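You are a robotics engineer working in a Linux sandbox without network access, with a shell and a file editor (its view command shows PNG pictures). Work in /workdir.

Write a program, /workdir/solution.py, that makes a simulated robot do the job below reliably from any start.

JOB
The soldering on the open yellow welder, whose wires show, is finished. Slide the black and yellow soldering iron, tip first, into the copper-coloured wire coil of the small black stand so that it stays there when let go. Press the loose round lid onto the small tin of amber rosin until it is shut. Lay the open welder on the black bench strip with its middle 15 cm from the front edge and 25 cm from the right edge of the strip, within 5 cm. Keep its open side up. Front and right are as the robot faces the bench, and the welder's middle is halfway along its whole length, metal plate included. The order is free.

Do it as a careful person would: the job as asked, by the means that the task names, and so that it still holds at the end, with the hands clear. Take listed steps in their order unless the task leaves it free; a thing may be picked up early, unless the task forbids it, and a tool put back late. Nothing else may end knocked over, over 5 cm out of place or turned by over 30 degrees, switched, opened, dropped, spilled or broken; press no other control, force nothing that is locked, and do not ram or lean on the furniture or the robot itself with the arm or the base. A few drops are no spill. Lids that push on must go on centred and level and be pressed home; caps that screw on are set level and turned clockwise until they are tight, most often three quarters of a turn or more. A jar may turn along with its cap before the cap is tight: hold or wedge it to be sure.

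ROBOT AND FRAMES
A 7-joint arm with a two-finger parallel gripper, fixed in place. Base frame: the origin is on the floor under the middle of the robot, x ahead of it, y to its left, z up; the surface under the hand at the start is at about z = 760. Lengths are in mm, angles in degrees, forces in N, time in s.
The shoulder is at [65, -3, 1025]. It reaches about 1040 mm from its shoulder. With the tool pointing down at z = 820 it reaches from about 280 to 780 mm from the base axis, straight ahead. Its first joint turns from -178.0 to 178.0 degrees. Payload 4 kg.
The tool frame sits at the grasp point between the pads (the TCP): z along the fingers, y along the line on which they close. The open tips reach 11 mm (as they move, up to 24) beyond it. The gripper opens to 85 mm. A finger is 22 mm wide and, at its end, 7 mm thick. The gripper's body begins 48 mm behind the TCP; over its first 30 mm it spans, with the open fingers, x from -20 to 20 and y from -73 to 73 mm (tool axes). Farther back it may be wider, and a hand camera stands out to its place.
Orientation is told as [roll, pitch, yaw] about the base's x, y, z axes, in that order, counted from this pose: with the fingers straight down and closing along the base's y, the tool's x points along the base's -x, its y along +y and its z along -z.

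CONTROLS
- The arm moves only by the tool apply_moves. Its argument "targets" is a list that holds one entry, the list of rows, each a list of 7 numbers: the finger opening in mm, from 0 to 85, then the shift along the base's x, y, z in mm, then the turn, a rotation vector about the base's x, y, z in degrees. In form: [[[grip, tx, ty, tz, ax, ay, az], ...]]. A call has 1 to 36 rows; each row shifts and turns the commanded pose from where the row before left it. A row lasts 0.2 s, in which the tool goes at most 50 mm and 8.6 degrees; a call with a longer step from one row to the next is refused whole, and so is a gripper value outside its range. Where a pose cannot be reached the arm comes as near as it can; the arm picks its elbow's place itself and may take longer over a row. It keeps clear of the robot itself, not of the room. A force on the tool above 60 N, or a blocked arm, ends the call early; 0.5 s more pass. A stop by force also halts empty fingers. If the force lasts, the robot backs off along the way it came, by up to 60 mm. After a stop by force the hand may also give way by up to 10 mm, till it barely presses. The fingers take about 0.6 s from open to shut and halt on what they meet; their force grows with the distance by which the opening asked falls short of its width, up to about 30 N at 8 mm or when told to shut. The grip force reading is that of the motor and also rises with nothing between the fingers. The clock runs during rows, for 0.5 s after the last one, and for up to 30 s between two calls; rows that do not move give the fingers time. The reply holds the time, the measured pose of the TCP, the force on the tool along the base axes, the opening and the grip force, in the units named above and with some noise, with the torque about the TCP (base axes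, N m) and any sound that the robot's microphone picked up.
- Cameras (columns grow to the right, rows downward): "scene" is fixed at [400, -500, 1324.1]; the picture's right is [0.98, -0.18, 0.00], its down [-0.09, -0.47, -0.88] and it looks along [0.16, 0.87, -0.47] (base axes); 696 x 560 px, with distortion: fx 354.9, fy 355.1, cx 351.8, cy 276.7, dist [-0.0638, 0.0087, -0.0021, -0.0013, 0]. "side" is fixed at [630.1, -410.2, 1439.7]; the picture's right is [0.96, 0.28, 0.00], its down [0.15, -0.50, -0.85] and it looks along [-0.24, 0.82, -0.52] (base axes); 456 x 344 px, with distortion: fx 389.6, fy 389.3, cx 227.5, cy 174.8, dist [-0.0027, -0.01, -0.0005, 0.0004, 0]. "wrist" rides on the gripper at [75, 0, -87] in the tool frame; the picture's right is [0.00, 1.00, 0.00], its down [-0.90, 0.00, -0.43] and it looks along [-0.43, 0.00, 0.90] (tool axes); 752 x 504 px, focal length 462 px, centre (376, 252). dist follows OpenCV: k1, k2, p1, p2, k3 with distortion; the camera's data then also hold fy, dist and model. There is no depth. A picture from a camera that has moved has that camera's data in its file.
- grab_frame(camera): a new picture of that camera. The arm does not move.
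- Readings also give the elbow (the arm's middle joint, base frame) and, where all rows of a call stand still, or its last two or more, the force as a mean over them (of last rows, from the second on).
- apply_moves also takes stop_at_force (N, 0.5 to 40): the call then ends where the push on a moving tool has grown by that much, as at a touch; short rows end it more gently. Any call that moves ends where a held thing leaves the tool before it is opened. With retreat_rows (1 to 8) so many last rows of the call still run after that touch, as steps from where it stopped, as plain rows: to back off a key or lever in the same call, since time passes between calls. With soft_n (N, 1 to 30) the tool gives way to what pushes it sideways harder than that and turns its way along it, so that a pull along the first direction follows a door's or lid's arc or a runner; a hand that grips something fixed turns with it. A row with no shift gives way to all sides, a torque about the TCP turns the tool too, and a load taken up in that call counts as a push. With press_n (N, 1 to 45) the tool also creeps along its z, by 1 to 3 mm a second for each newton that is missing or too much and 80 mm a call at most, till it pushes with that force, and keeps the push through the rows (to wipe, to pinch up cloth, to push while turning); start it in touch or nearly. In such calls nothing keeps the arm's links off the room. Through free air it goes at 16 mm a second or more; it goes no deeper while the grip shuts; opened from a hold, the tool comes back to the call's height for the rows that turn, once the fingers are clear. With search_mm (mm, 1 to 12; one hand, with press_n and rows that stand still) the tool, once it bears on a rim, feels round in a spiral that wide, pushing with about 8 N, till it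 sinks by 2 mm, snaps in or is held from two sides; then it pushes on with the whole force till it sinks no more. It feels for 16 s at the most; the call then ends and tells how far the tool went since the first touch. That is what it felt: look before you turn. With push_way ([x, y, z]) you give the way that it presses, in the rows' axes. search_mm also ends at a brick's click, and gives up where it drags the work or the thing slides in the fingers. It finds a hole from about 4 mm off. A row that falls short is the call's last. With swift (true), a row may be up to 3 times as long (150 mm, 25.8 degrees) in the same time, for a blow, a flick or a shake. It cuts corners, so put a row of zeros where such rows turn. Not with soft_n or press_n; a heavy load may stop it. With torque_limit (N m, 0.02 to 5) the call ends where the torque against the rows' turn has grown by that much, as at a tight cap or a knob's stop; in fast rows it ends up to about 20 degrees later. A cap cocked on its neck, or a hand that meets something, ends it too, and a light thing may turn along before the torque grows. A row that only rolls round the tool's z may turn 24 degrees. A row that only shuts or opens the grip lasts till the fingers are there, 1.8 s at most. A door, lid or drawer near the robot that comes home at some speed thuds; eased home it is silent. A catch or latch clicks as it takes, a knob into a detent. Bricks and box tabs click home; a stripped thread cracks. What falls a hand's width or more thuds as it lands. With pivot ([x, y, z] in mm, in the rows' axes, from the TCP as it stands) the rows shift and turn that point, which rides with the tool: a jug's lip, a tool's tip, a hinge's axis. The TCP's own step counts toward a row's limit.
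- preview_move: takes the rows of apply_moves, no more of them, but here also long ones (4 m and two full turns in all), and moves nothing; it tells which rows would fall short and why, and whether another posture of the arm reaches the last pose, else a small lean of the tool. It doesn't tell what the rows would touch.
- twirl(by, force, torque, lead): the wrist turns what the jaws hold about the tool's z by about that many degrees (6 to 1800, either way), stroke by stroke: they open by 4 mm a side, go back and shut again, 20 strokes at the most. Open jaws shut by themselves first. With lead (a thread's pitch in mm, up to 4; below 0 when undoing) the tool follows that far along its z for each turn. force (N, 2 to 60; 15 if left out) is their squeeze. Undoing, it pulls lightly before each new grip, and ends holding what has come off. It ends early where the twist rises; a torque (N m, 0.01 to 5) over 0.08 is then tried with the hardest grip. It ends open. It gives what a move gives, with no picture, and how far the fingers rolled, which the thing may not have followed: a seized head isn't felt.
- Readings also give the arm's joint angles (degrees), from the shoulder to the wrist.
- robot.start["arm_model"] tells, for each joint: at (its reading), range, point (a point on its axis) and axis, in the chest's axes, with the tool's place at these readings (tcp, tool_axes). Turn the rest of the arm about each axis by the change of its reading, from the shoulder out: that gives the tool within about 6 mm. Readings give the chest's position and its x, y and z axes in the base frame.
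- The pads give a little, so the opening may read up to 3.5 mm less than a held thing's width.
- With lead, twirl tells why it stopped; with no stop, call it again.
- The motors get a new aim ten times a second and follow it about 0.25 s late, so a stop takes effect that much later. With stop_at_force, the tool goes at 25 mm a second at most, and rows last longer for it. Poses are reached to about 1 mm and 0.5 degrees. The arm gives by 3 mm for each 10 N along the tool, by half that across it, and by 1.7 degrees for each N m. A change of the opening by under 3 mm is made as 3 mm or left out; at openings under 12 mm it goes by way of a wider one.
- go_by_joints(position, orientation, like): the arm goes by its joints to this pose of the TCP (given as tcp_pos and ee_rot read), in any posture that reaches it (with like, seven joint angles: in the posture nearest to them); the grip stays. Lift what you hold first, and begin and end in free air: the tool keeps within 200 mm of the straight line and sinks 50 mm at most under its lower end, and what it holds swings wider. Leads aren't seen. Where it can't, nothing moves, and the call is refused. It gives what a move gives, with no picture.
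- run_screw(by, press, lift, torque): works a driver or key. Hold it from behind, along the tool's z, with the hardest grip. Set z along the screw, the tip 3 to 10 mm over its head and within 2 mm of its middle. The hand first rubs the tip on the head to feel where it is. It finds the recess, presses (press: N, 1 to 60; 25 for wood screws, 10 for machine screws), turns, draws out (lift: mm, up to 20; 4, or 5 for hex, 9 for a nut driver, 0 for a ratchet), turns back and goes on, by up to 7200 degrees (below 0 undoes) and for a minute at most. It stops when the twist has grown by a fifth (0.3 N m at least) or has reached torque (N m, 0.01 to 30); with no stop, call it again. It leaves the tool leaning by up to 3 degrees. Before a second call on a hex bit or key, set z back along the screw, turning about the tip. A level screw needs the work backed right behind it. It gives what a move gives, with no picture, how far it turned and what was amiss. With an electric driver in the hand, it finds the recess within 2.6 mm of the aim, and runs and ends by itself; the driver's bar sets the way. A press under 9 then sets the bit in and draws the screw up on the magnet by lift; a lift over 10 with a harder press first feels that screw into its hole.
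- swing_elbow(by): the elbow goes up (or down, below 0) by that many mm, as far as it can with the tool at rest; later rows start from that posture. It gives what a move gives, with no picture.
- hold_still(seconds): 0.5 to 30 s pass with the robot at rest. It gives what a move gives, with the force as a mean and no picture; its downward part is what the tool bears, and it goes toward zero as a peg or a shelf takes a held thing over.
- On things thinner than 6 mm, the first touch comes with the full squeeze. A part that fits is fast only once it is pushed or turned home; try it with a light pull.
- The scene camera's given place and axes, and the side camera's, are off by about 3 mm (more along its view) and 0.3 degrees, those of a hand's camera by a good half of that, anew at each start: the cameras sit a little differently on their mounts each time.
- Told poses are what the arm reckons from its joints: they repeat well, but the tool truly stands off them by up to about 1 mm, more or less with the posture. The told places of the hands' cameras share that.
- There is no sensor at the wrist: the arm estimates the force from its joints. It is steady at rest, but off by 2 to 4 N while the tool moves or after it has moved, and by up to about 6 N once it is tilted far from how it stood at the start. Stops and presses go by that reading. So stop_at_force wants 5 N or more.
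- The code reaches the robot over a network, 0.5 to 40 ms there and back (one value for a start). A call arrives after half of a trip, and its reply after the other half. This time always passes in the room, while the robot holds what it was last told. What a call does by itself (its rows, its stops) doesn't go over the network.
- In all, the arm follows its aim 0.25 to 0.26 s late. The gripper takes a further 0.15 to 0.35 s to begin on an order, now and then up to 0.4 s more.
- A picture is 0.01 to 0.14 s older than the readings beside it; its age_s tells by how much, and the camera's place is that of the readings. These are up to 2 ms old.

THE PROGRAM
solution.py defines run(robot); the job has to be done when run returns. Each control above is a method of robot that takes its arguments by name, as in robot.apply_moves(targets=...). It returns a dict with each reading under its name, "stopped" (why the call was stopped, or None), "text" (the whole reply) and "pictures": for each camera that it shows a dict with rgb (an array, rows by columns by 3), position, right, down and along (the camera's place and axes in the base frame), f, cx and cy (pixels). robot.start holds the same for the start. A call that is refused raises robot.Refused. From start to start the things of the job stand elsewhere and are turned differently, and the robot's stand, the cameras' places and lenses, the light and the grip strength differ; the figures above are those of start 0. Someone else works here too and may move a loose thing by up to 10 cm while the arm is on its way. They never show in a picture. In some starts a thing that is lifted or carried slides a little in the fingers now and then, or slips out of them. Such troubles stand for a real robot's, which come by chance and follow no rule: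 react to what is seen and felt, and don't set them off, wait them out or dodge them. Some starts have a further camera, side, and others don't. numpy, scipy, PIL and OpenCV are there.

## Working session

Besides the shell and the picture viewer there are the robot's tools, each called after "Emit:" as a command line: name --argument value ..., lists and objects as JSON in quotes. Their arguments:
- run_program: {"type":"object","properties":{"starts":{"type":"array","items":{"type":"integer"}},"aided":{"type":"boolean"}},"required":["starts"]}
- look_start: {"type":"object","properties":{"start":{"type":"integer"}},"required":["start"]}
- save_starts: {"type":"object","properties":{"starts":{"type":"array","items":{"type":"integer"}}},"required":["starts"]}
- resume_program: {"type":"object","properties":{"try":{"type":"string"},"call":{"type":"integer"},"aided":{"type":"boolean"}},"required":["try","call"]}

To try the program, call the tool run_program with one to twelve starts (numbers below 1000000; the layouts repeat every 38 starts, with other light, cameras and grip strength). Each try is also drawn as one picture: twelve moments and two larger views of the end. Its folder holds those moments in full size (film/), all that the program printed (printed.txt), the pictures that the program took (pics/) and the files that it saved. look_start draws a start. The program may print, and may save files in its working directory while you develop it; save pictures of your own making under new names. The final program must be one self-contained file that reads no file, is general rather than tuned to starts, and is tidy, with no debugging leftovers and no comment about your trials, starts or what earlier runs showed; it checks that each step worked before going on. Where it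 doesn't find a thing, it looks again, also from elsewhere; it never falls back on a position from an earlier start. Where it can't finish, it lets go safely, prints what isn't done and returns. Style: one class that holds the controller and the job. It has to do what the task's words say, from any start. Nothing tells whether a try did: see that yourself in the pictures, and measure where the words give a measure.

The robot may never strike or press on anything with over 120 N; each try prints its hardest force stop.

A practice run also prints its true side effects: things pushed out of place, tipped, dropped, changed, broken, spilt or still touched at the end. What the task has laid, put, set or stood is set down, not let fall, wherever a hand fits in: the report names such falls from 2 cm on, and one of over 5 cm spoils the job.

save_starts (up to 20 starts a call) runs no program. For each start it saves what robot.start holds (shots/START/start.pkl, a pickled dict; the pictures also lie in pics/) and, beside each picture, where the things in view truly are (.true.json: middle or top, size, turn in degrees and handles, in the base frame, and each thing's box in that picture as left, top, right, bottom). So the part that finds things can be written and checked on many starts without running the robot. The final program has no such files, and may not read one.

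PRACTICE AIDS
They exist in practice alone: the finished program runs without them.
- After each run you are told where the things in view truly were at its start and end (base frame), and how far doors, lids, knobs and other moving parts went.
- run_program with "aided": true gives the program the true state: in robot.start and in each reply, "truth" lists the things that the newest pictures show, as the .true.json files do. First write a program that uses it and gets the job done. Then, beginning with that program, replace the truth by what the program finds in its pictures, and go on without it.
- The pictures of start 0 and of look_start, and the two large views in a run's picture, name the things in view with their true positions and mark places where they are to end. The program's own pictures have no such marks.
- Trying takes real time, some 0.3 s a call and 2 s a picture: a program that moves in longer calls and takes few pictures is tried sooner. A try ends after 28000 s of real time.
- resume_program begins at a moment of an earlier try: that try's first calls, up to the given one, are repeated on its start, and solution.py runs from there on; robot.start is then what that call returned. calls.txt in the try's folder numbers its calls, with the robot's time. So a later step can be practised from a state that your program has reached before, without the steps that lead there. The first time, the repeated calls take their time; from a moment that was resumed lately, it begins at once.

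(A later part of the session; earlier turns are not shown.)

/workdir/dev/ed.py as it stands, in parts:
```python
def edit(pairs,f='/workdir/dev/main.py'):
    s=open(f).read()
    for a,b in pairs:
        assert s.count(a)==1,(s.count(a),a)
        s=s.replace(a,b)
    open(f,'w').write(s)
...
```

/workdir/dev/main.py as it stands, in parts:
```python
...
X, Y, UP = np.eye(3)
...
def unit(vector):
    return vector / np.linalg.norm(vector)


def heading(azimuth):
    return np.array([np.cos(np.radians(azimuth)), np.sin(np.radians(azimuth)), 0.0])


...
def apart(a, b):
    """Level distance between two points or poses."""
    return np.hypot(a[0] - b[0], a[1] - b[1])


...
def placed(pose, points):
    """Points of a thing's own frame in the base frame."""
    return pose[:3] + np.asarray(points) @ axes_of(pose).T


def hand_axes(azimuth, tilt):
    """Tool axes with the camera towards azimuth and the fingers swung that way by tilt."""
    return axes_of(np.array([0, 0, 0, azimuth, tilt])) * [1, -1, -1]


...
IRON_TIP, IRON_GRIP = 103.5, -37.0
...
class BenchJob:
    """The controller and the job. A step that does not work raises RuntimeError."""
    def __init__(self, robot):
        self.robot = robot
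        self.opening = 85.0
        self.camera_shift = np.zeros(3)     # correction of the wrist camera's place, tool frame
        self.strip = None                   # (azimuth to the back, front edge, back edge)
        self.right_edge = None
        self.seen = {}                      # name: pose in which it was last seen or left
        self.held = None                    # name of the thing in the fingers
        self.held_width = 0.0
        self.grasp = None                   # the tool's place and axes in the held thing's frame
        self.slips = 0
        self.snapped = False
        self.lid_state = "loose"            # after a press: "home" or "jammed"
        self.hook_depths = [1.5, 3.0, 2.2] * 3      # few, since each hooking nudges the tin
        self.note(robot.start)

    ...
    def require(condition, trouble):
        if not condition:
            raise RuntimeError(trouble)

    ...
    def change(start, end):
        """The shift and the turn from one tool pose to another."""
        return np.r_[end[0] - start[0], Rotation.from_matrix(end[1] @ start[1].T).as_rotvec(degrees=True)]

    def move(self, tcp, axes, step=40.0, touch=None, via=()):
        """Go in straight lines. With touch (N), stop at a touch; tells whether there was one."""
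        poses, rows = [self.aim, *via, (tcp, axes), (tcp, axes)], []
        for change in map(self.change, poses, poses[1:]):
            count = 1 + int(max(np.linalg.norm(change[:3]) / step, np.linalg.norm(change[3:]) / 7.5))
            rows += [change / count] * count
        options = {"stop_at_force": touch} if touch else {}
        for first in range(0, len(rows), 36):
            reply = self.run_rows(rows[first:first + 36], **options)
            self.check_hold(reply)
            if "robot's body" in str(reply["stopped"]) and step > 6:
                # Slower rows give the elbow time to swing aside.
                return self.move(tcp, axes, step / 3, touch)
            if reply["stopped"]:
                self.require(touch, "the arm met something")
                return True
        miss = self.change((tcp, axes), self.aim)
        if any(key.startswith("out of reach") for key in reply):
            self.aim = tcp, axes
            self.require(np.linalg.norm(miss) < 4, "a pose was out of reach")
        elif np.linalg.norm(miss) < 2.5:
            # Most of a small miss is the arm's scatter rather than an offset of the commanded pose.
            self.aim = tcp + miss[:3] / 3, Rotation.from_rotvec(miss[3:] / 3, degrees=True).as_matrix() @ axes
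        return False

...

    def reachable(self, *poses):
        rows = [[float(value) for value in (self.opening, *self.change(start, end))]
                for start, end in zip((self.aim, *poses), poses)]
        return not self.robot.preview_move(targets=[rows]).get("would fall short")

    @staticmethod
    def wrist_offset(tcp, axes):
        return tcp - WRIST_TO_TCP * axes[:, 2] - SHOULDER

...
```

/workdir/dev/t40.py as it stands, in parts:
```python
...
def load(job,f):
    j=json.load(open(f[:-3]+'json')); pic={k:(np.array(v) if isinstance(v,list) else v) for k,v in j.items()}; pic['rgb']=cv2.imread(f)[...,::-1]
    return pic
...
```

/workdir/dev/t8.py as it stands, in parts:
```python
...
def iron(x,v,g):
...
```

```bash
cd /workdir/dev; sed -n 800,1100p main.py; echo ------; cat x_reach.py; echo -----; cat harness.py; cat ed.py; cat lg.sh
```

```text
        def tool(gap, height, slope):
            skirt = np.r_[placed(rim, (-TIN_RADIUS - gap, 0, height)), rim[3], slope]
            return self.tool_for(np.r_[placed(skirt, (LID_RADIUS - 1, 0, 8)), skirt[3:]])

        self.move(*tool(4, max(12, self.held_pose()[2] - rim[2] - 30), 12), 20)
        self.settle(*tool(4, 5, 12), 0.9)
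        hooked = [tool(gap, -depth, slope) for gap, slope in ((4, 12), (4, 12), (-3, 12), (-3.5, 8),
                                                              (-4, 5), (-4.5, 2.5), (-4.5, 0))]
        self.move(*tool(-3.8, -depth, 0), 3, via=hooked)

    def put_lid_on(self, tin):
        """Set the lid over the rim; where it lands on the rim instead, lift it and aim anew."""
        gripped = self.lid_shows_at(self.look())
        self.move(self.tcp + 30 * UP, self.axes, 8)
        tilt = np.degrees(np.arcsin(self.axes[2, 0]))
        _, axes = self.choose(self.poses_over(tin[:3], LID_GRIP + 8, (tilt,)), "tin", "lid")
        azimuth = azimuth_of(axes[:, 0])
        for _ in range(min(4, len(self.hook_depths))):
            tin, view = self.sight_tin(tin, azimuth)
            self.require(apart(self.lid_shows_at(view), gripped) < 2, "the lid has slid in the fingers")
            self.snapped = False
            self.hook_lid(np.r_[tin[:2], BENCH + RESTING["tin"][0], azimuth, 0], self.hook_depths.pop())
            self.press_down(8, 4)
            lid = self.held_pose()
            above = lid[2] - BENCH - SHUT_HEIGHT
            if self.snapped or (-5 < above < 2.7 and apart(self.lid_shows_at(self.look()), gripped) < 2):
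                self.seen["lid"] = lid
                self.release()
                return
            self.settle(*self.tool_for(lid, 14), 2)
        raise RuntimeError("the lid does not go over the rim")

    def press_lid(self, lid):
        """Press on the middle of the lid with the shut fingers; its snap or height tells the outcome."""
        self.opening = 0
        tcp, axes = self.choose(self.poses_over(np.r_[lid[:2], BENCH + SHUT_HEIGHT], 24, (0, 12, 24)),
                                "lid", "tin")
        self.hover(tcp, axes, 8)
        self.press_down(8, 6)
        self.require(self.tcp[2] > tcp[2] - 4, "the fingers missed the lid")
        if self.tcp[2] < tcp[2] + 3.5:      # any higher, and it lies on top of the rim
            self.press_down(45, 12)
        self.lid_state = "home" if self.snapped or self.tcp[2] < tcp[2] + 0.6 else "jammed"
        self.move(self.tcp + 70 * UP, self.axes, 15)

    @staticmethod
    def sits_on_tin(lid):
        above = lid[2] - BENCH - SHUT_HEIGHT
        return above > -4 and above + LID_RADIUS * np.sin(np.radians(lid[4])) < 5

    def is_shut(self, lid):
        return self.lid_state == "home" and abs(lid[2] - BENCH - SHUT_HEIGHT) < 5 and lid[4] < 7

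    def shut_tin(self):
        lid = self.measure_lid()
        if self.is_shut(lid):
            return
        if self.lid_state != "loose" or not self.sits_on_tin(lid):
            self.lid_state = "loose"
            self.require(self.hook_depths, "the lid will not go on")
            if lid[2] > BENCH + 12:
                self.take_lid(lid, (0, 12, 24))
                self.move(self.tcp + 30 * UP, self.axes, 8)
                self.lay_down(self.free_place("lid", self.seen["lid"]))
                lid = self.measure_lid()
            tin, _ = self.locate("tin")
            self.take_lid(lid, [tilt for tilt, radius in ((0, 705), (12, 765), (24, np.inf))
                                if apart(tin, SHOULDER) < radius])
            self.put_lid_on(tin)
            lid = self.measure_lid()
            self.require(self.snapped or self.sits_on_tin(lid), "the lid lies askew")
        self.press_lid(lid)
        self.require(self.is_shut(self.measure_lid()), "the lid is not home")

    # ------------------------------------------------------------ the iron

    @staticmethod
    def iron_at(mouth, depth, slope=COIL_SLOPE + 1.5):
        """The iron's pose on the line through the coil's mouth, with its tip so deep in."""
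        line = np.r_[mouth[:4], slope]
        return np.r_[placed(line, (depth - IRON_TIP) * X), line[3:]]

    def measure_mouth(self, views, rough):
        mouth, share = self.fit(views, "stand", rough, (4, 4, 0.6, 0.25, 0.01))
        self.require(share > 0.45, "the mouth of the coil could not be measured")
        self.seen["stand"] = mouth
        return mouth

    def iron_in_coil(self):
        """Look at the stand: its pose, and the pose and depth of an iron that sticks in it."""
        mouth, view = self.locate("stand")
        guess, score = max((self.match([view], "iron", self.iron_at(mouth, depth, -30), (6, 3, 0, 4, 0))
                            for depth in range(88, 10, -12)), key=lambda found: found[1])
        if score > 0.25:
            iron, share = self.fit([view], "iron", guess, (3, 3, 3, 2, 2))
            along, *across = (mouth[:3] - iron[:3]) @ axes_of(iron)
            if share > 0.35 and np.hypot(*across) < 10 and along < IRON_TIP and iron[4] < -15:
                self.seen["iron"] = iron
                return mouth, iron, IRON_TIP - along
        return mouth, None, 0.0

    def measure_iron(self):
        """The pose of the loose iron. After a fall it may lean on something."""
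        rough, view = self.locate("iron")
        iron, share = self.fit([view], "iron", rough, (3, 3, 1, 2, 1))
        if share > 0.78:
            return iron
        views = [view, self.look_at(rough, -20)]
        guess, _ = max((self.match(views, "iron", np.r_[rough[:2], BENCH + height, rough[3], slope], (9, 9, 6, 6, 5))
                        for height, slope in ((13, 2), (27, 11), (40, 20), (22, -10), (40, -21))),
                       key=lambda found: found[1])
        return self.fit(views, "iron", guess, (3, 3, 3, 2, 3))[0]

    def take_iron(self, iron, least_share=0.62):
        """Grip the handle. Tells whether the grip is full and lets the camera see the tip."""
        poses, flat = [], abs(iron[4]) < 8
        for along in (IRON_GRIP, 9, -68):
            for turn, slant in ((0, 54.5), (0, 25), (0, 0), (180, 0), (180, 25)):
                axes = hand_axes(iron[3] + turn, min(slant + (-iron[4] if turn else iron[4]), 60))
                lowest = 24 * abs(axes[2, 2]) + 11 * abs(axes[2, 0])
                tcp = placed(iron, [along - (0 if slant > 50 else 4), 0, 10])
                poses.append((np.r_[tcp[:2], max(tcp[2], BENCH + lowest)], axes))
        self.opening = 48 if self.clearance(poses[0][0][None], "iron") > 90 else 32
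        tcp, axes = self.choose(poses, "iron")
        self.hover(tcp, axes, 35)
        found, share = self.fit([self.look()], "iron", iron, (3, 3, 1, 2, 1))
        self.require(share > least_share and apart(found, iron) < 6, "the iron has been moved")
        self.take("iron", found, tcp + np.r_[found[:2] - iron[:2], 0], axes, (16, 28), slack=12)
        return axes is poses[0][1] and flat and self.tcp[2] < tcp[2] + 3

    def lay_iron_ready(self, iron, mouth):
        """Lay the held iron where it can be gripped well, first drawing it away from the stand."""
        back = self.strip[0]
        handy = self.free_place("iron", np.r_[mouth[:3] + 235 * heading(back - 90) - 60 * heading(back), back + 95])
        if self.way_is_free(iron, handy):
            self.carry(iron, 25, step=8)
        else:
            clear = iron + np.r_[30 * heading(azimuth_of(iron - mouth)), 0, 0]
            self.carry(clear, 3, step=6)
            self.carry(clear, 100, step=10)
        self.lay_down(handy)

    def measure_held_iron(self, view):
        """Note how the iron sits in the fingers, searching more widely if it has slid."""
        expected, doubt = self.held_pose(), (3, 3, 3, 1, 3)
        fits = [self.fit([view], "iron", expected, doubt), self.fit([view], "iron", expected, doubt, (3, 2, 2))]
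        if max(share for _, share in fits) < 0.75:
            guess, _ = self.match([view], "iron", expected, (9, 0, 9, 0, 12))
            fits += [self.fit([view], "iron", guess + [0, 0, 0, 0, turn], doubt) for turn in (0, -4, 4)]
        iron, share = max(fits, key=lambda fit: fit[1])
        self.hold_as(iron)
        self.require(share > 0.52, "the iron has shifted in the fingers")

    def band_excess(self, view):
        """By how many pixels the held iron's front yellow band differs from its expected length."""
        front, rear = (np.median(self.misses(view, [border], self.edges_near(view, ("warmth",), [border], 12)))
                       for border in iron_outline(self.held_pose(), view["eye"])[:2])
        return front - rear

    def aim_iron(self, mouth):
        """Bring the held iron over the stand and measure the coil's mouth from either side."""
        start = self.held_pose()
        self.carry(start, 30, step=8)
        self.measure_held_iron(self.look())
        tip = np.r_[placed(start, IRON_TIP * X)[:2], BENCH + 112, start[3]]
        self.carry(self.iron_at(tip, 0))
        near = np.sign((tip[:3] - mouth[:3]) @ heading(mouth[3] + 90)) or 1
        views = []
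        for side in (near, -near, near, -near):
            over = mouth[:3] + 20 * heading(mouth[3]) + 48 * side * heading(mouth[3] + 90) + 40 * UP
            self.carry(self.iron_at(np.r_[over, mouth[3]], 0))
            view = self.look()
            found = self.search([view], "stand", mouth, 130)
            self.require(found is not None, "the stand is no longer where it was")
            views = (views if apart(found, mouth) < 5 else []) + [view] * int(apart(found, mouth) < 15)
            mouth = self.seen["stand"] = found
            if len(views) == 2:
                break
        self.require(len(views) == 2, "the stand keeps moving")
        mouth = self.measure_mouth(views, self.match(views, "stand", mouth, (3, 3, 0, 4, 0))[0])
        self.measure_held_iron(views[-1])
        return mouth

    def slide_iron(self, mouth, depth):
        """Slide the iron in so deep. The light stand gives way unfelt, so the camera watches it."""
        touched = self.feel(*self.tool_for(self.iron_at(mouth, depth)), 5)
        view = self.look()
        stand, score = self.match([view], "stand", self.seen["stand"], (12, 4, 0, 0, 0))
        if score < 0.3 or apart(stand, self.seen["stand"]) > 7 or (touched and depth < FULL_DEPTH):
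            self.carry(self.iron_at(mouth, -32), step=6)
            self.carry(self.iron_at(mouth, -32), 25)
            raise RuntimeError("the iron did not go into the coil")
        self.seen["stand"] = stand
        return view

    def enter_coil(self, mouth):
        """Put the tip into the mouth; if the iron slides in the fingers meanwhile, aim anew."""
        for step in (20, 6, 6, 6):
            self.carry(self.iron_at(mouth, -32), step=step)
            view = self.look()
            self.measure_held_iron(view)
            excess = self.band_excess(view)
            self.settle(*self.tool_for(self.iron_at(mouth, -10)), 1.0)
            if abs(self.band_excess(self.slide_iron(mouth, 14)) - excess) < 1.2:
                break

    def stow_iron(self):
        mouth, iron, depth = self.iron_in_coil()
        if depth > FULL_DEPTH - 12:
            return
        if iron is not None:
            self.take_iron(iron, least_share=0.35)
        else:
            self.seen.setdefault("iron", mouth)     # leaning on the stand, it escapes a survey
            iron = self.measure_iron()
            if not self.take_iron(iron):
                self.lay_iron_ready(iron, mouth)
                raise RuntimeError("the iron had to be laid down for a better grip")
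            mouth = self.aim_iron(mouth)
            self.enter_coil(mouth)
        for stage in (34, 60, FULL_DEPTH):
            if stage > depth:
                self.slide_iron(mouth, stage)
        self.seen["iron"] = self.held_pose()
        self.release()
        self.require(self.iron_in_coil()[2] > FULL_DEPTH - 12, "the iron does not sit in the coil")
        self.rise(290)      # above the loop of its cord

    # ------------------------------------------------------------ the welder

    def lay_welder(self):
        if self.right_edge is None:
            self.right_edge = self.find_right_edge()
        goal = self.on_bench(self.right_edge - GOAL_FROM_RIGHT, GOAL_FROM_FRONT, RESTING["welder"][0])
        welder, _ = self.locate("welder")
        if apart(welder, goal) < 24:
            return
        places = [np.r_[goal + shift, welder[3] + turn, 0] for turn in (0, -20, 20, -45, 45)
                  for shift in (np.zeros(3), *arc(0, X, Y, 18, 0, 315, 8))]
        place = max(places, key=lambda pose: min(self.clearance(self.points_of("welder", pose), "welder"), 45))
        cage = placed(welder, [-32, WELDER_AXIS, -1])
        tcp, axes = self.choose([(cage, hand_axes(welder[3] + turn, tilt))
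                                 for turn in (0, 180) for tilt in (15, 30, 0, 45)], "welder")
        self.hover(tcp, axes, 65)
        found, score = self.match([self.look()], "welder", welder, (8, 8, 0, 4, 0))
        self.require(score > 0.45 and apart(found, welder) < 7, "the welder has been moved")
        self.take("welder", welder, tcp, axes, (59.5, 72), opening=58)
        self.carry(welder, 22 if self.way_is_free(welder, place) else 45, step=8)
        self.lay_down(place)
        welder, _ = self.locate("welder")
        self.require(apart(welder, goal) < 24, "the welder is off its place")

    # ------------------------------------------------------------ the job

    def attempt(self, step, tries):
        """Run a step until it works, and tell whether it did. Each step looks before it acts.

        A slip earns the two tries that it takes to lay the thing ready and to pick it up again.
        """
        self.slips = failures = 0
        while failures < tries + 2 * min(self.slips, 20):
            try:
                self.find_bench()
                step()
                return True
            except (RuntimeError, self.robot.Refused) as error:
                print(f"Setback: {error}.")
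                failures += 1
            try:
                self.let_go()
            except (RuntimeError, self.robot.Refused) as error:
                print(f"Setback while letting go: {error}.")
        return False

    def run(self):
        """Do the job. The welder comes last, since the loose iron's cord lies across its way."""
        steps = {"the rosin tin is not shut": self.shut_tin,
                 "the soldering iron is not in its stand": self.stow_iron}
        for tries in (10, 3):       # the things of one step may have been in the way of the other
            undone = [lack for lack, step in steps.items() if not self.attempt(step, tries)]
            if not undone:
                break
        if not self.attempt(self.lay_welder, 10):
            undone.append("the open welder is not in its place")
        for lack in undone:
            print(f"Not done: {lack}.")
        if not undone:
            print("Done: the tin is shut, the iron is in its stand and the welder is in its place.")


def run(robot):
    BenchJob(robot).run()
------

def run(robot):
    np.set_printoptions(suppress=True,precision=1)
    class R:
        start=robot.hold_still(seconds=0.5); Refused=robot.Refused
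        def __getattr__(s,k):
            def call(**kw):
                o=getattr(robot,k)(**kw)
                if k!='grab_frame': print(k,{a:str(b)[:330] for a,b in o.items() if a in('tcp_pos','joint angles','stopped','ee_rot') or a.startswith(('out','would'))} if k!='preview_move' else o['text'][:600])
                return o
            return call
    job=BenchJob(R()); print(R.start['joint angles'])
    v=job.look(); iron=job.search([v],'iron',np.array([420,350,773.]),200); print(iron)
    try: job.take_iron(iron)
    except RuntimeError as e: print(e,job.aim[0],np.linalg.norm(job.wrist_offset(*job.aim)))
-----


# ======== dev harness
import pickle as _pk, traceback as _tb, time as _tm, sys as _sys
np.set_printoptions(suppress=True,precision=1,linewidth=200)
_run=run
_N={'lid':'rosin tin lid','tin':'rosin tin','rim':'rosin tin','iron':'soldering iron','stand':'iron stand coil','welder':'open welder'}
def _tpose(T,n):
    t=T[_N[n]]
    if n=='lid': return np.r_[np.add(t['centre'],[0,0,4]),0,0]
    if n in('tin','rim'): return np.r_[np.add(t['centre'],[0,0,10]),0,0]
    if n=='iron':
        p=np.r_[t['centre'],t['yaw']+90,t['tilt']-90]; p[:3]=placed(p,[-2,0,0]); return p
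    if n=='stand':
        p=np.r_[t['top'],t['yaw']+180,-35]; p[:3]=placed(p,[-72,0,0]); return p
    return np.r_[t['centre'],t['yaw'],0]
def run(robot):
    log=open('log.txt','w'); T={}; shots=[]; st={'n':0,'t':0}
    def P(*a): print(*a,file=log)
    def who():
        return '/'.join([f.name for f in _tb.extract_stack() if f.name not in('w','run','attempt','run_rows','who','call','<module>','<genexpr>','<dictcomp>','look')][-3:])
    class R:
        start=robot.start; Refused=robot.Refused
        def __getattr__(s,k):
            def call(**kw):
                st['n']+=1; w0=_tm.time()
                try: o=getattr(robot,k)(**kw)
                except robot.Refused as e: P('!! refused',k,kw if k!='apply_moves' else '',e); raise
                for t in o.get('truth') or []:
                    n=t['name']
                    if n in T and 'centre' in t and n in('rosin tin','rosin tin lid','soldering iron','iron stand','open welder') and n!=_N.get(job.held) and np.linalg.norm(np.subtract(t['centre'],T[n]['centre']))>2.5:
                        P('!! moved',n,T[n]['centre'],T[n]['yaw'],'->',t['centre'],t['yaw'],t['tilt'])
                    T[n]=t
                if k=='grab_frame':
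                    pic=dict(o['pictures'][kw['camera']]); pic['rgb']=cv2.imencode('.png',pic['rgb'])[1]
                    shots.append(dict(tag=who(),pic=pic,truth=dict(T),p=job.tcp,R=job.axes,w=job.width,shift=job.camera_shift,seen=dict(job.seen),held=job.held and job.held_pose())); P('  pic',len(shots)-1,who())
                elif k=='preview_move':
                    if o.get('would fall short'): P('  preview',str(o.get('would fall short'))[:150])
                else:
                    ex=[x[:20]+(':'+str(o[x]) if x=='heard' else '') for x in o if x=='heard' or x.startswith('out of')]
                    P(st['n'],o['t'],'x%.1f'%((_tm.time()-w0)/max(o['t']-st['t'],.1)),k[:5],who(),np.array(o['tcp_pos']),'F',np.array(o['contact_force']),'w',o['gripper_width'],'q',np.round(o['joint angles']).astype(int),*(['!!',str(o['stopped'])[:60],ex] if o['stopped'] or ex else []))
                    st['t']=o['t']
                return o
            return call
    job=BenchJob(R())
    def E(n,p):
        if p is None or _N.get(n) not in T: return ''
        d=p-_tpose(T,n); d[3]=wrap(d[3]); return 'err %s'%(d if n in('iron','stand','welder') else d[:3])
    def wrapm(name,fmt):
        f=getattr(job,name)
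        def w(*a,**k):
            r=f(*a,**k); P('     ',name,fmt(a,r)); return r
        setattr(job,name,w)
    for m in('match','fit'): wrapm(m,lambda a,r:'%s %s %.2f %s'%(a[1],r[0],r[1],E(a[1],r[0])))
    for m in('find_strip','find_right_edge'): wrapm(m,lambda a,r:'%s %s %s'%(np.array(r),getattr(job,'last_score',''),strip()))
    wrapm('band_excess',lambda a,r:'%.2f'%r); wrapm('calibrate',lambda a,r:job.camera_shift); wrapm('iron_in_coil',lambda a,r:r[2]); wrapm('lid_shows_at',lambda a,r:'%s %s'%(r,[(T[n]['centre'],T[n]['tilt']) for n in ('rosin tin lid','rosin tin') if n in T]))
    def strip():
        S=T.get('black bench strip')
        if not S: return ''
        f=S['yaw']+90; c=np.array(S['top']); return 'true',f,round(c@heading(f)-135),round(c@heading(f-90)+670)
    req=job.require
    def require(c,t):
        if not c: P('!! FAIL',t)
        req(c,t)
    job.require=require
    def nuts(tag):
        S=T.get('black bench strip')
        if not S: return
        f=S['yaw']+90; c=np.array(S['top']); B=np.array([heading(f-90),heading(f)])
        job.look_from(c+np.array([460,245])@B+200*UP,f-14,53)
        ref=(np.array([[763,414,0],[768,408.4,0],[762.6,432,0],[774.6,433,0],[760,458.4,0],[743,474,0]])-[187,527,0])@np.array([heading(-45),heading(45)]).T; yaw=[-149,-112,110,67,-109,67]; out=[]
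        for t in robot.hold_still(seconds=0.5)['truth']:
            if t['name']=='nut':
                d=np.linalg.norm(ref-B@(t['centre']-c),axis=1); k=d.argmin(); out.append('%d:%.0f/%.0f/%d'%(k,d[k],wrap(t['yaw']-f+45-yaw[k]),t['tilt']))
        P('NUTS',tag,*sorted(out))
    if globals().get('_NUTS'):
        lw=job.lay_welder
        def lw2():
            if 'nuts' in st: return lw()
            st['nuts']=1; nuts('before'); lw(); nuts('after')
        job.lay_welder=lw2
    if '_tweak' in globals(): _tweak(job,P)
    t0=_tm.process_time()
    try: job.run()
    finally:
        print('t',st['t'],'calls',st['n'],'pics',len(shots),'cpu %.0f'%(_tm.process_time()-t0)); log.close(); _pk.dump(shots,open('shots.pkl','wb'))
def edit(pairs,f='/workdir/dev/main.py'):
    s=open(f).read()
    for a,b in pairs:
        assert s.count(a)==1,(s.count(a),a)
        s=s.replace(a,b)
    open(f,'w').write(s)
def method(name,text,f='/workdir/dev/main.py'):
    import re
    s=open(f).read(); i=s.index('    def %s('%name); m=re.search(r'\n\n(    (def |@|# ---)|\ndef )',s[i:])
    s=s[:i]+text.strip('\n')+s[i+m.start():]; open(f,'w').write(s)
#!/bin/bash
# lg.sh run pattern
for f in /workdir/runs/$1*/log.txt; do echo "== $(basename $(dirname $f))"; grep -E "$2" $f | sed -e 's/apply //' -e 's/  */ /g' -e 's/stopped in row [0-9]*: the force on the tool.*a /touch /' | cut -c1-${3:-150}; done
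```

```bash
cd /workdir/dev; cat tw_iron.py; echo ----; cat tw_relay.py; echo ----; cat tw_tin.py; echo ---; cat tw_trouble.py; ls /workdir/runs | tail -20; grep -n "out of\|FAIL" /workdir/runs/040_start93/log.txt | head -20 | cut -c1-250
```

```text
def _tweak(job,P):
    job.shut_tin=lambda:None
    job.lay_welder=lambda:None
    job.rise(300)
----

def _tweak(job,P):
    job.shut_tin=lambda:None
    job.lay_welder=lambda:None
    ti=job.take_iron; n=[0,0]
    def take_iron(*a,**k):
        r=ti(*a,**k); n[0]+=1; P('!! take',r,np.linalg.norm(job.wrist_offset(job.tcp,job.axes))); return r and n[0]>1
    job.take_iron=take_iron
    be=job.band_excess
    def band(v):
        n[1]+=1; return be(v)+3*(n[1]==2)
    job.band_excess=band
----

def _tweak(job,P):
    job.stow_iron=lambda:None; job.lay_welder=lambda:None
---

def _tweak(job,P):
    rng=np.random.default_rng(int(job.robot.start['pictures']['wrist']['rgb'].sum())+_SEED)
    plan={'lid':rng.integers(1,4),'iron':rng.integers(3,11),'welder':rng.integers(1,4)}
    stale=set(rng.choice(['tin','stand','iron','welder','lid','none'],1))
    if 'tin' in stale: del plan['lid']
    print('plan',{k:int(v) for k,v in plan.items()},[str(s) for s in stale])
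    orig=job.run_rows
    def run_rows(rows,**o):
        n=job.held
        if n in plan and len(rows)>1 and 'press_n' not in o:
            plan[n]-=1
            if plan[n]==0:
                orig(rows[:rng.integers(1,len(rows))],**o); P('!! DROP',n,job.held_pose())
                op=job.opening; job.opening=min(85,job.width+14); orig(np.zeros((1,6))); job.opening=op
                return orig(np.zeros((1,6)))
        return orig(rows,**o)
    job.run_rows=run_rows
    def shift(p): return p+np.r_[rng.uniform(40,100)*heading(rng.uniform(0,360)),0,0]
    def wrapa(m,n,i):
        f=getattr(job,m)
        def w(*a,**k):
            a=list(a)
            if n in stale: stale.discard(n); a[i]=job.seen[n]=shift(a[i]); P('!! STALE',n,a[i])
            return f(*a,**k)
        setattr(job,m,w)
    wrapa('put_lid_on','tin',0); wrapa('aim_iron','stand',0); wrapa('take_lid','lid',0); wrapa('take_iron','iron',0)
    loc=job.locate
    def locate(n):
        p,v=loc(n)
        if n=='welder' and n in stale: stale.discard(n); p=job.seen[n]=shift(p); P('!! STALE',n,p)
        return p,v
    job.locate=locate
_SEED=3
038_start82
038_start83
038_start84
038_start88
039_start84
039_start86
039_start88
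040_start100
040_start101
040_start102
040_start103
040_start92
040_start93
040_start94
040_start95
040_start96
040_start97
040_start98
040_start99
041_start93grep: /workdir/runs/040_start93/log.txt: No such file or directory
```

```bash
cd /workdir/runs; cat 040_start93/printed.txt | uniq -c; ls 040_start93; sed -n 55,125p 040_start93/calls.txt | cut -c1-200; cat 041_start93/printed.txt | cut -c1-700
```

```text
      2 Setback: the iron slipped out of the fingers.
     15 Setback: a pose was out of reach.
      1 Not done: the soldering iron is not in its stand.
calls.txt
film
film.png
pics
printed.txt
solution.py
55 72.1 s apply_moves
56 73.8 s apply_moves
57 75.3 s apply_moves
58 76.6 s apply_moves
59 80.2 s go_by_joints
60 80.9 s apply_moves
61 80.9 s grab_frame
62 84.0 s go_by_joints
63 84.7 s apply_moves
64 84.8 s grab_frame
65 89.1 s go_by_joints
66 89.9 s apply_moves
67 89.9 s grab_frame
68 94.0 s go_by_joints
69 94.8 s apply_moves
70 94.8 s grab_frame
71 95.0 s preview_move
72 98.9 s apply_moves
73 100.2 s apply_moves
74 100.2 s grab_frame
75 102.5 s apply_moves
76 103.8 s apply_moves
77 105.3 s apply_moves
78 106.6 s apply_moves
79 107.7 s apply_moves
80 109.2 s apply_moves
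81 110.5 s apply_moves
82 119.5 s go_by_joints
83 120.2 s apply_moves
84 120.2 s grab_frame
85 124.4 s go_by_joints
86 125.1 s apply_moves
87 125.1 s grab_frame
88 125.3 s preview_move
89 129.3 s apply_moves
90 130.6 s apply_moves
91 130.6 s grab_frame
92 132.9 s apply_moves
93 134.2 s apply_moves
94 135.7 s apply_moves
95 135.7 s grab_frame
96 138.6 s apply_moves
97 140.8 s apply_moves
98 142.1 s apply_moves
99 143.6 s apply_moves
100 149.4 s go_by_joints
101 150.1 s apply_moves
102 150.1 s grab_frame
103 152.6 s go_by_joints
104 153.3 s apply_moves
105 153.4 s grab_frame
106 155.2 s go_by_joints
107 155.9 s apply_moves
108 155.9 s grab_frame
109 156.1 s preview_move
110 161.8 s apply_moves
111 163.3 s apply_moves
112 164.7 s apply_moves
113 165.8 s apply_moves
114 175.0 s go_by_joints
115 175.8 s apply_moves
116 175.8 s grab_frame
117 178.5 s go_by_joints
118 179.2 s apply_moves
119 179.2 s grab_frame
120 179.5 s preview_move
121 184.5 s apply_moves
122 185.2 s apply_moves
123 186.3 s apply_moves
124 187.4 s apply_moves
125 196.1 s go_by_joints
[6.6, 4.7, -35.3, 132.2, 7.5, 11.9, -5.1]
[410.9 317.4 773.  176.4   1.6]
preview_move every row is in reach
apply_moves {'stopped': 'None', 'tcp_pos': '[447.5, 314.7, 885.6]', 'ee_rot': '[2.0, 54.4, -3.6]', 'joint angles': '[13.2, 78.4, -52.0, 34.0, 10.6, 117.4, 128.7]'}
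apply_moves {'stopped': 'None', 'tcp_pos': '[447.4, 314.8, 873.9]', 'ee_rot': '[1.3, 54.7, -3.6]', 'joint angles': '[13.8, 79.6, -51.6, 33.3, 11.1, 117.5, 129.5]', 'out of reach, approached as far as the arm can': 'row 1 (row 1: joint 6 at its end (1 is at the shoulder); short by 12.0 mm and 2.0 degrees)'}
a pose was out of reach [448.1 315.  817.5] 711.1384340695095
```

```bash
cd /workdir; ls shots | wc -l; ls shots/1 shots/1/pics; python3 -c "
import json
for t in json.load(open('shots/1/pics/000_scene.true.json')) if isinstance(json.load(open('shots/1/pics/000_scene.true.json')),list) else json.load(open('shots/1/pics/000_scene.true.json'))['things']:
    print({k:v for k,v in t.items() if k!='box'})
" | cut -c1-200 | head -40; ls dev
```

```text
38
shots/1:
pics
start.pkl

shots/1/pics:
000_scene.json
000_scene.png
000_scene.true.json
000_side.json
000_side.png
000_side.true.json
000_wrist.json
000_wrist.png
000_wrist.true.json
{'name': 'soldering iron', 'centre': [497.0, 325.0, 773.0], 'size': [26.0, 26.0, 202.0], 'yaw': 54.0, 'tilt': 92, 'foot_top_z': [755.0, 792.0]}
{'name': 'iron stand coil', 'top': [354.0, 565.0, 795.0], 'size': [12.0, 12.0], 'yaw': -136.0}
{'name': 'rosin tin', 'centre': [235.0, 470.0, 770.0], 'size': [60.0, 60.0, 20.0], 'yaw': 150.0, 'tilt': 0, 'foot_top_z': [760.0, 780.0]}
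{'name': 'open welder', 'centre': [681.0, 365.0, 786.0], 'size': [301.0, 121.0, 52.0], 'yaw': -34.0, 'tilt': 7, 'foot_top_z': [742.0, 829.0]}
{'name': 'black bench strip', 'top': [223.0, 562.0, 760.0], 'size': [1340.0, 270.0], 'yaw': -45.0}
{'name': 'rosin tin lid', 'centre': [92.0, 615.0, 764.0], 'size': [66.0, 65.0, 8.0], 'yaw': -45.0, 'tilt': 0, 'foot_top_z': [760.0, 768.0]}
{'name': 'iron stand', 'centre': [332.0, 545.0, 804.0], 'size': [56.0, 97.0, 89.0], 'yaw': -45.0, 'tilt': 0, 'foot_top_z': [760.0, 849.0]}
aided.py
cache.py
common.py
ctl.py
ed.py
f.sh
harness.py
lg.sh
main.py
main_ctx5.py
main_ctx6.py
main_ctx7.py
mont.py
off.py
p30.py
p31.py
p32.py
p33.py
p34.py
p35.py
p36.py
p37.py
p40.py
p41.py
p42.py
p43.py
pm.py
show.py
sol_v1.py
sol_v2.py
t1.py
t10.py
t11.py
t12.py
t13.py
t14.py
t15.py
t16.py
t17.py
t18.py
t19.py
t2.py
t20.py
t21.py
t22.py
t23.py
t24.py
t25.py
t3.py
t30.py
t31.py
t32.py
t4.py
t40.py
t41.py
t42.py
t43.py
t44.py
t45.py
t5.py
t6.py
t7.py
t8.py
t9.py
tw_hook.py
tw_iron.py
tw_relay.py
tw_tin.py
tw_trouble.py
vis.py
x_look.py
x_nut.py
x_reach.py
x_sag.py
x_state.py
```

```bash
cd /workdir/dev; cat > t50.py <<'E'
import json,glob,numpy as np
from main import *
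np.set_printoptions(suppress=True,precision=0,linewidth=200)
def j6(tcp,axes):
    w=BenchJob.wrist_offset(tcp,axes); d=np.linalg.norm(w); a,b=420.8,314.3
    if d>a+b: return d,999
    u=w/d; n=unit(UP-(UP@u)*u); x=(a*a-b*b+d*d)/2/d; e=x*u+np.sqrt(a*a-x*x)*n
    return d,np.degrees(np.arccos(unit(w-e)@axes[:,2]))
def grip(iron,up):
    axes=hand_axes(iron[3],56.1); tcp=placed(iron,[IRON_GRIP,0,10])+up*UP
    return j6(tcp,axes)
for s in range(38):
    T={}
    for f in glob.glob('../shots/%d/pics/*.true.json'%s):
        j=json.load(open(f)); j=j if isinstance(j,list) else j['things']
        for t in j: T[t['name']]=t
    try:
        t=T['soldering iron']; iron=np.r_[t['centre'],t['yaw']+90,1.6]
        t=T['iron stand coil']; m=np.r_[t['top'],t['yaw']+180,-35]; m[:3]=placed(m,[-72,0,0])
        back=T['black bench strip']['yaw']+90
    except KeyError as e: print(s,e); continue
    h=np.r_[m[:2]+(235*heading(back-90)-60*heading(back))[:2],773,back+95,1.6]
    print(s,back,'iron',iron[[0,1,3]],np.array([*grip(iron,0),*grip(iron,103)]),'relay',h[[0,1,3]],np.array([*grip(h,0),*grip(h,103)]),'mouth',m[[0,1,3]])
print(np.array(grip(np.array([411,317,773,176.4,1.6]),0)),np.array(grip(np.array([411,317,773,176.4,1.6]),103)))
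E
python3 t50.py
```

```text
0 45.0 iron [462. 290. 144.] [654.  96. 651. 103.] relay [399. 280. 140.] [576.  84. 573.  91.] mouth [276. 489.  44.]
1 45.0 iron [497. 325. 144.] [695. 103. 693. 109.] relay [435. 315. 140.] [618.  88. 615.  95.] mouth [312. 524.  44.]
2 45.0 iron [462. 290. 144.] [654.  96. 651. 103.] relay [399. 280. 140.] [576.  84. 573.  91.] mouth [276. 489.  44.]
3 0.0 iron [ 481. -122.   99.] [627.  95. 624. 102.] relay [431. -85.  95.] [552.  83. 549.  92.] mouth [491. 150. 359.]
4 0.0 iron [ 531. -122.   99.] [665. 100. 662. 107.] relay [481. -85.  95.] [589.  87. 586.  95.] mouth [541. 150. 359.]
5 45.0 iron [462. 290. 144.] [654.  96. 651. 103.] relay [399. 280. 140.] [576.  84. 573.  91.] mouth [276. 489.  44.]
6 45.0 iron [391. 290. 144.] [585.  85. 582.  93.] relay [329. 280. 140.] [508.  75. 504.  83.] mouth [206. 489.  44.]
7 45.0 iron [426. 254. 144.] [613.  91. 610.  98.] relay [364. 244. 140.] [537.  80. 534.  88.] mouth [241. 453.  44.]
8 45.0 iron [532. 290. 144.] [723. 113. 720. 118.] relay [470. 280. 140.] [646.  94. 643. 101.] mouth [347. 489.  44.]
9 45.0 iron [497. 255. 144.] [684. 103. 681. 110.] relay [435. 245. 140.] [607.  89. 604.  97.] mouth [312. 454.  44.]
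10 45.0 iron [461. 361. 144.] [670.  96. 667. 102.] relay [399. 351. 140.] [592.  83. 588.  90.] mouth [276. 560.  44.]
11 45.0 iron [426. 325. 144.] [627.  90. 624.  97.] relay [364. 315. 140.] [549.  78. 545.  86.] mouth [241. 524.  44.]
12 45.0 iron [462. 219. 144.] [645.  98. 642. 105.] relay [399. 209. 140.] [569.  85. 566.  93.] mouth [276. 418.  44.]
13 45.0 iron [532. 290. 144.] [723. 113. 720. 118.] relay [470. 280. 140.] [646.  94. 643. 101.] mouth [347. 489.  44.]
14 45.0 iron [462. 290. 144.] [654.  96. 651. 103.] relay [399. 280. 140.] [576.  84. 573.  91.] mouth [276. 489.  44.]
15 45.0 iron [426. 325. 144.] [627.  90. 624.  97.] relay [364. 315. 140.] [549.  78. 545.  86.] mouth [241. 524.  44.]
16 45.0 iron [462. 290. 144.] [654.  96. 651. 103.] relay [399. 280. 140.] [576.  84. 573.  91.] mouth [276. 489.  44.]
17 45.0 iron [497. 255. 144.] [684. 103. 681. 110.] relay [435. 245. 140.] [607.  89. 604.  97.] mouth [312. 454.  44.]
18 45.0 iron [391. 290. 144.] [585.  85. 582.  93.] relay [328. 280. 140.] [507.  74. 503.  83.] mouth [205. 489.  44.]
19 45.0 iron [497. 255. 144.] [684. 103. 681. 110.] relay [435. 245. 140.] [607.  89. 604.  97.] mouth [312. 454.  44.]
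20 45.0 iron [462. 290. 144.] [654.  96. 651. 103.] relay [399. 280. 140.] [576.  84. 573.  91.] mouth [276. 489.  44.]
21 45.0 iron [462. 219. 144.] [645.  98. 642. 105.] relay [399. 209. 140.] [569.  85. 566.  93.] mouth [276. 418.  44.]
22 45.0 iron [426. 254. 144.] [613.  91. 610.  98.] relay [364. 245. 140.] [537.  80. 534.  88.] mouth [241. 454.  44.]
23 45.0 iron [462. 290. 144.] [654.  96. 651. 103.] relay [399. 280. 140.] [576.  84. 573.  91.] mouth [276. 489.  44.]
24 45.0 iron [426. 254. 144.] [613.  91. 610.  98.] relay [364. 245. 140.] [537.  80. 534.  88.] mouth [241. 454.  44.]
25 0.0 iron [ 481. -172.   99.] [661. 102. 658. 109.] relay [ 431. -135.   95.] [588.  89. 584.  97.] mouth [491. 100. 359.]
26 45.0 iron [497. 325. 144.] [695. 103. 693. 109.] relay [435. 315. 140.] [618.  88. 615.  95.] mouth [312. 524.  44.]
27 0.0 iron [ 531. -122.   99.] [665. 100. 662. 107.] relay [481. -85.  95.] [589.  87. 586.  95.] mouth [541. 150. 359.]
28 45.0 iron [426. 254. 144.] [613.  91. 610.  98.] relay [364. 245. 140.] [537.  80. 534.  88.] mouth [241. 454.  44.]
29 45.0 iron [426. 325. 144.] [627.  90. 624.  97.] relay [364. 315. 140.] [549.  78. 545.  86.] mouth [241. 524.  44.]
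30 45.0 iron [462. 290. 144.] [654.  96. 651. 103.] relay [399. 280. 140.] [576.  84. 573.  91.] mouth [276. 489.  44.]
31 45.0 iron [497. 325. 144.] [695. 103. 693. 109.] relay [435. 315. 140.] [618.  88. 615.  95.] mouth [312. 524.  44.]
32 45.0 iron [497. 255. 144.] [684. 103. 681. 110.] relay [435. 245. 140.] [607.  89. 604.  97.] mouth [312. 454.  44.]
33 45.0 iron [462. 290. 144.] [654.  96. 651. 103.] relay [399. 280. 140.] [576.  84. 573.  91.] mouth [276. 489.  44.]
34 45.0 iron [426. 254. 144.] [613.  91. 610.  98.] relay [364. 245. 140.] [537.  80. 534.  88.] mouth [241. 454.  44.]
35 45.0 iron [462. 290. 144.] [654.  96. 651. 103.] relay [399. 280. 140.] [576.  84. 573.  91.] mouth [276. 489.  44.]
36 45.0 iron [426. 254. 144.] [613.  91. 610.  98.] relay [364. 244. 140.] [537.  80. 534.  88.] mouth [241. 453.  44.]
37 45.0 iron [461. 361. 144.] [670.  96. 667. 102.] relay [399. 351. 140.] [592.  83. 588.  90.] mouth [276. 560.  44.]
[714. 118.] [711. 125.]
```

```bash
cd /workdir/dev; cp main.py main_ctx8.py; cat > p50.py <<'E'
from ed import *
edit([('''        self.slips = 0
        self.snapped = False
''','''        self.unreached = []                 # tool poses that the arm fell short of
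        self.slips = 0
        self.snapped = False
'''),
('''            self.aim = tcp, axes
            self.require(np.linalg.norm(miss) < 4, "a pose was out of reach")
''','''            if np.linalg.norm(miss) > 4:
                self.unreached.append((tcp, axes))
                raise RuntimeError("a pose was out of reach")
            self.aim = tcp, axes
'''),
('''    def reachable(self, *poses):
''','''    def reachable(self, *poses):
        """Whether the arm can go through these poses, by the preview and by what it has tried."""
        for unreached in self.unreached:
            if apart(unreached[0], poses[-1][0]) < 50 and np.linalg.norm(self.change(unreached, poses[-1])[3:]) < 10:
                return False
''')])
E
PYTHONPATH=. python3 p50.py; cat main.py harness.py tw_iron.py > ../solution.py; python3 -m py_compile ../solution.py
```

```text
(no output)
```

Emit:
resume_program --try "040_start93" --call 108 --aided true

```text
start 93: the program ran to its end; ended at 427 s after 188 calls; force stops 0; side effects: none; picture: runs/042_start93/film.png
truly, at the start (base frame, mm): soldering iron middle [497.0, 255.0, 773.0], turned 54.0 degrees; iron stand coil top [354.0, 495.0, 795.0], turned -136.0 degrees; rosin tin middle [189.0, 663.0, 770.0], turned 43.0 degrees; open welder middle [681.0, 294.0, 786.0], turned -34.0 degrees; black bench strip top [223.0, 492.0, 760.0], turned -45.0 degrees; rosin tin lid middle [92.0, 545.0, 764.0], turned -45.0 degrees; iron stand middle [332.0, 474.0, 804.0], turned -45.0 degrees; heater plate middle [358.0, 629.0, 771.0], turned -47.0 degrees
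truly, at the end (base frame, mm): soldering iron middle [300.0, 443.0, 840.0], turned -49.0 degrees; iron stand coil top [353.0, 495.0, 795.0], turned -136.0 degrees; rosin tin middle [189.0, 668.0, 770.0], turned 43.0 degrees; open welder middle [681.0, 294.0, 786.0], turned -34.0 degrees; black bench strip top [223.0, 492.0, 760.0], turned -45.0 degrees; iron stand middle [332.0, 474.0, 804.0], turned -45.0 degrees; heater plate middle [358.0, 629.0, 771.0], turned -47.0 degrees; iron cord middle [609.0, 560.0, 1053.0]; rosin tin lid middle [189.0, 668.0, 779.0], turned -52.0 degrees; short screw middle [520.0, 442.0, 762.0], turned -25.0 degrees; long-nose pliers middle [552.0, 529.0, 766.0], turned 10.0 degrees; pliers handle middle [523.0, 551.0, 766.0], turned to 0.0 degrees (shut 0.0, open 28.0); heater plate middle [419.0, 665.0, 771.0], turned -45.0 degrees
truly, parts that move: pliers handle turns from 0 (shut) to 28 (open) degrees: 0 at the start, 0 to 0 on the way, 0 at the end
Setback: a pose was out of reach.
Setback: the iron slipped out of the fingers.
Setback: the iron had to be laid down for a better grip.
Done: the tin is shut, the iron is in its stand and the welder is in its place.
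t 427.3 calls 188 pics 54 cpu 27
```

```bash
cd /workdir/dev; ./lg.sh 042 '!!|take|lay_|slide_iron.*pic|iron_in_coil [0-9]' 170 | head -80
```

```text
== 042_start93
 iron_in_coil 0.0
!! refused go_by_joints {'position': [46.56777541314959, 520.906503502205, 1085.2880430392945], 'orientation': [0.0, 37.804266065286775, -121.63191048612003], 'like': [43
88 284.3 x1.5 take_iron/hover/move [447. 313.7 887.3] F [0.3 1.1 1.5] w 48.5 q [ 15 76 -39 34 0 118 130] !! None ['out of reach, approa']
 iron_in_coil 0.0
104 310.2 x1.5 take_iron/hover/move [453. 313.6 884.9] F [-0.7 1.4 0.7] w 48.5 q [ 15 55 -34 63 9 87 133]
105 311.5 x1.7 take_iron/hover/move [452.8 312.4 820.9] F [-0.4 0.4 1.8] w 48.5 q [ 15 60 -33 66 11 80 134]
 pic 32 _run_code/stow_iron/take_iron
107 313.8 x1.4 take/feel/move [452.9 313.6 785.8] F [-0.8 1.7 1.1] w 48.5 q [ 15 63 -33 67 12 77 134]
108 315.4 x3.1 take_iron/take/set_opening [453.2 313.1 786.5] F [0. 0.4 1.6] w 20.5 q [ 15 63 -32 67 12 77 134]
109 316.8 x3.5 lay_iron_ready/carry/move [453.1 313. 811.1] F [ 0.1 1.1 -1. ] w 0.0 q [ 15 59 -33 68 12 77 133] !! stopped in row 5: the held thing left the tool; the com
 iron_in_coil 0.0
127 345.1 x1.6 take_iron/hover/move [453. 312.2 884.4] F [-1.1 0.3 0.5] w 48.5 q [ 15 55 -34 64 9 87 133]
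128 346.4 x1.7 take_iron/hover/move [452.7 312. 821.1] F [-0.1 0.9 1.4] w 48.5 q [ 15 60 -33 67 10 79 134]
 pic 37 _run_code/stow_iron/take_iron
130 348.7 x1.8 take/feel/move [453.1 313.1 786.5] F [0.3 1.7 2.6] w 48.5 q [ 15 63 -32 67 12 77 134]
131 350.5 x2.0 take_iron/take/set_opening [453.2 313.1 786.6] F [0.4 1.7 2.6] w 20.1 q [ 15 63 -32 67 12 77 134]
132 352.1 x3.8 lay_iron_ready/carry/move [452.7 311.9 811.9] F [ 0.4 1.3 -2. ] w 20.1 q [ 15 58 -32 70 12 76 132]
133 353.8 x4.9 lay_down/carry/move [466. 219.5 811.9] F [-0.1 0.6 -1.2] w 20.1 q [ -1 49 -28 89 1 57 119]
134 355.7 x5.0 lay_down/feel/move [466. 220.1 788.7] F [ 1.3 -0.3 1.8] w 20.1 q [ 0 52 -28 90 2 55 119] !! touch []
135 356.8 x3.6 lay_down/feel/move [466.3 220. 788.3] F [-0.5 0.3 5.4] w 20.1 q [ -1 52 -28 89 1 55 120]
!! moved soldering iron [434.0, 247.0, 773.0] 50.0 -> [430.0, 238.0, 773.0] 75.0 92
136 358.3 x4.4 lay_down/release/set_opening [466.3 220. 788.2] F [ 0.5 -0.2 1.7] w 48.5 q [ -1 52 -28 89 1 55 120]
!! moved soldering iron [430.0, 238.0, 773.0] 75.0 -> [432.0, 243.0, 773.0] 76.0 92
137 359.9 x4.8 lay_down/release/move [466.4 219.6 840.9] F [ 0.9 -0.7 -2. ] w 48.5 q [ -1 47 -29 88 0 61 118]
 iron_in_coil 0.0
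154 387.2 x1.5 take_iron/hover/move [467.5 232.8 884.3] F [1. 1. 0.3] w 48.5 q [ 2 73 -42 45 3 112 132]
155 388.6 x1.6 take_iron/hover/move [467.5 233.2 817.4] F [0.9 2.2 1.8] w 48.5 q [ 2 79 -41 45 5 107 135]
 pic 42 _run_code/stow_iron/take_iron
157 390.9 x1.7 take/feel/move [469.9 233.1 782.3] F [0.2 2. 1.6] w 48.5 q [ 3 82 -40 44 6 106 137]
158 392.5 x2.3 take_iron/take/set_opening [470.2 233. 782.7] F [0.8 1.6 2.6] w 20.8 q [ 3 82 -40 44 6 106 137]
 iron_in_coil 84.0565244553479
```

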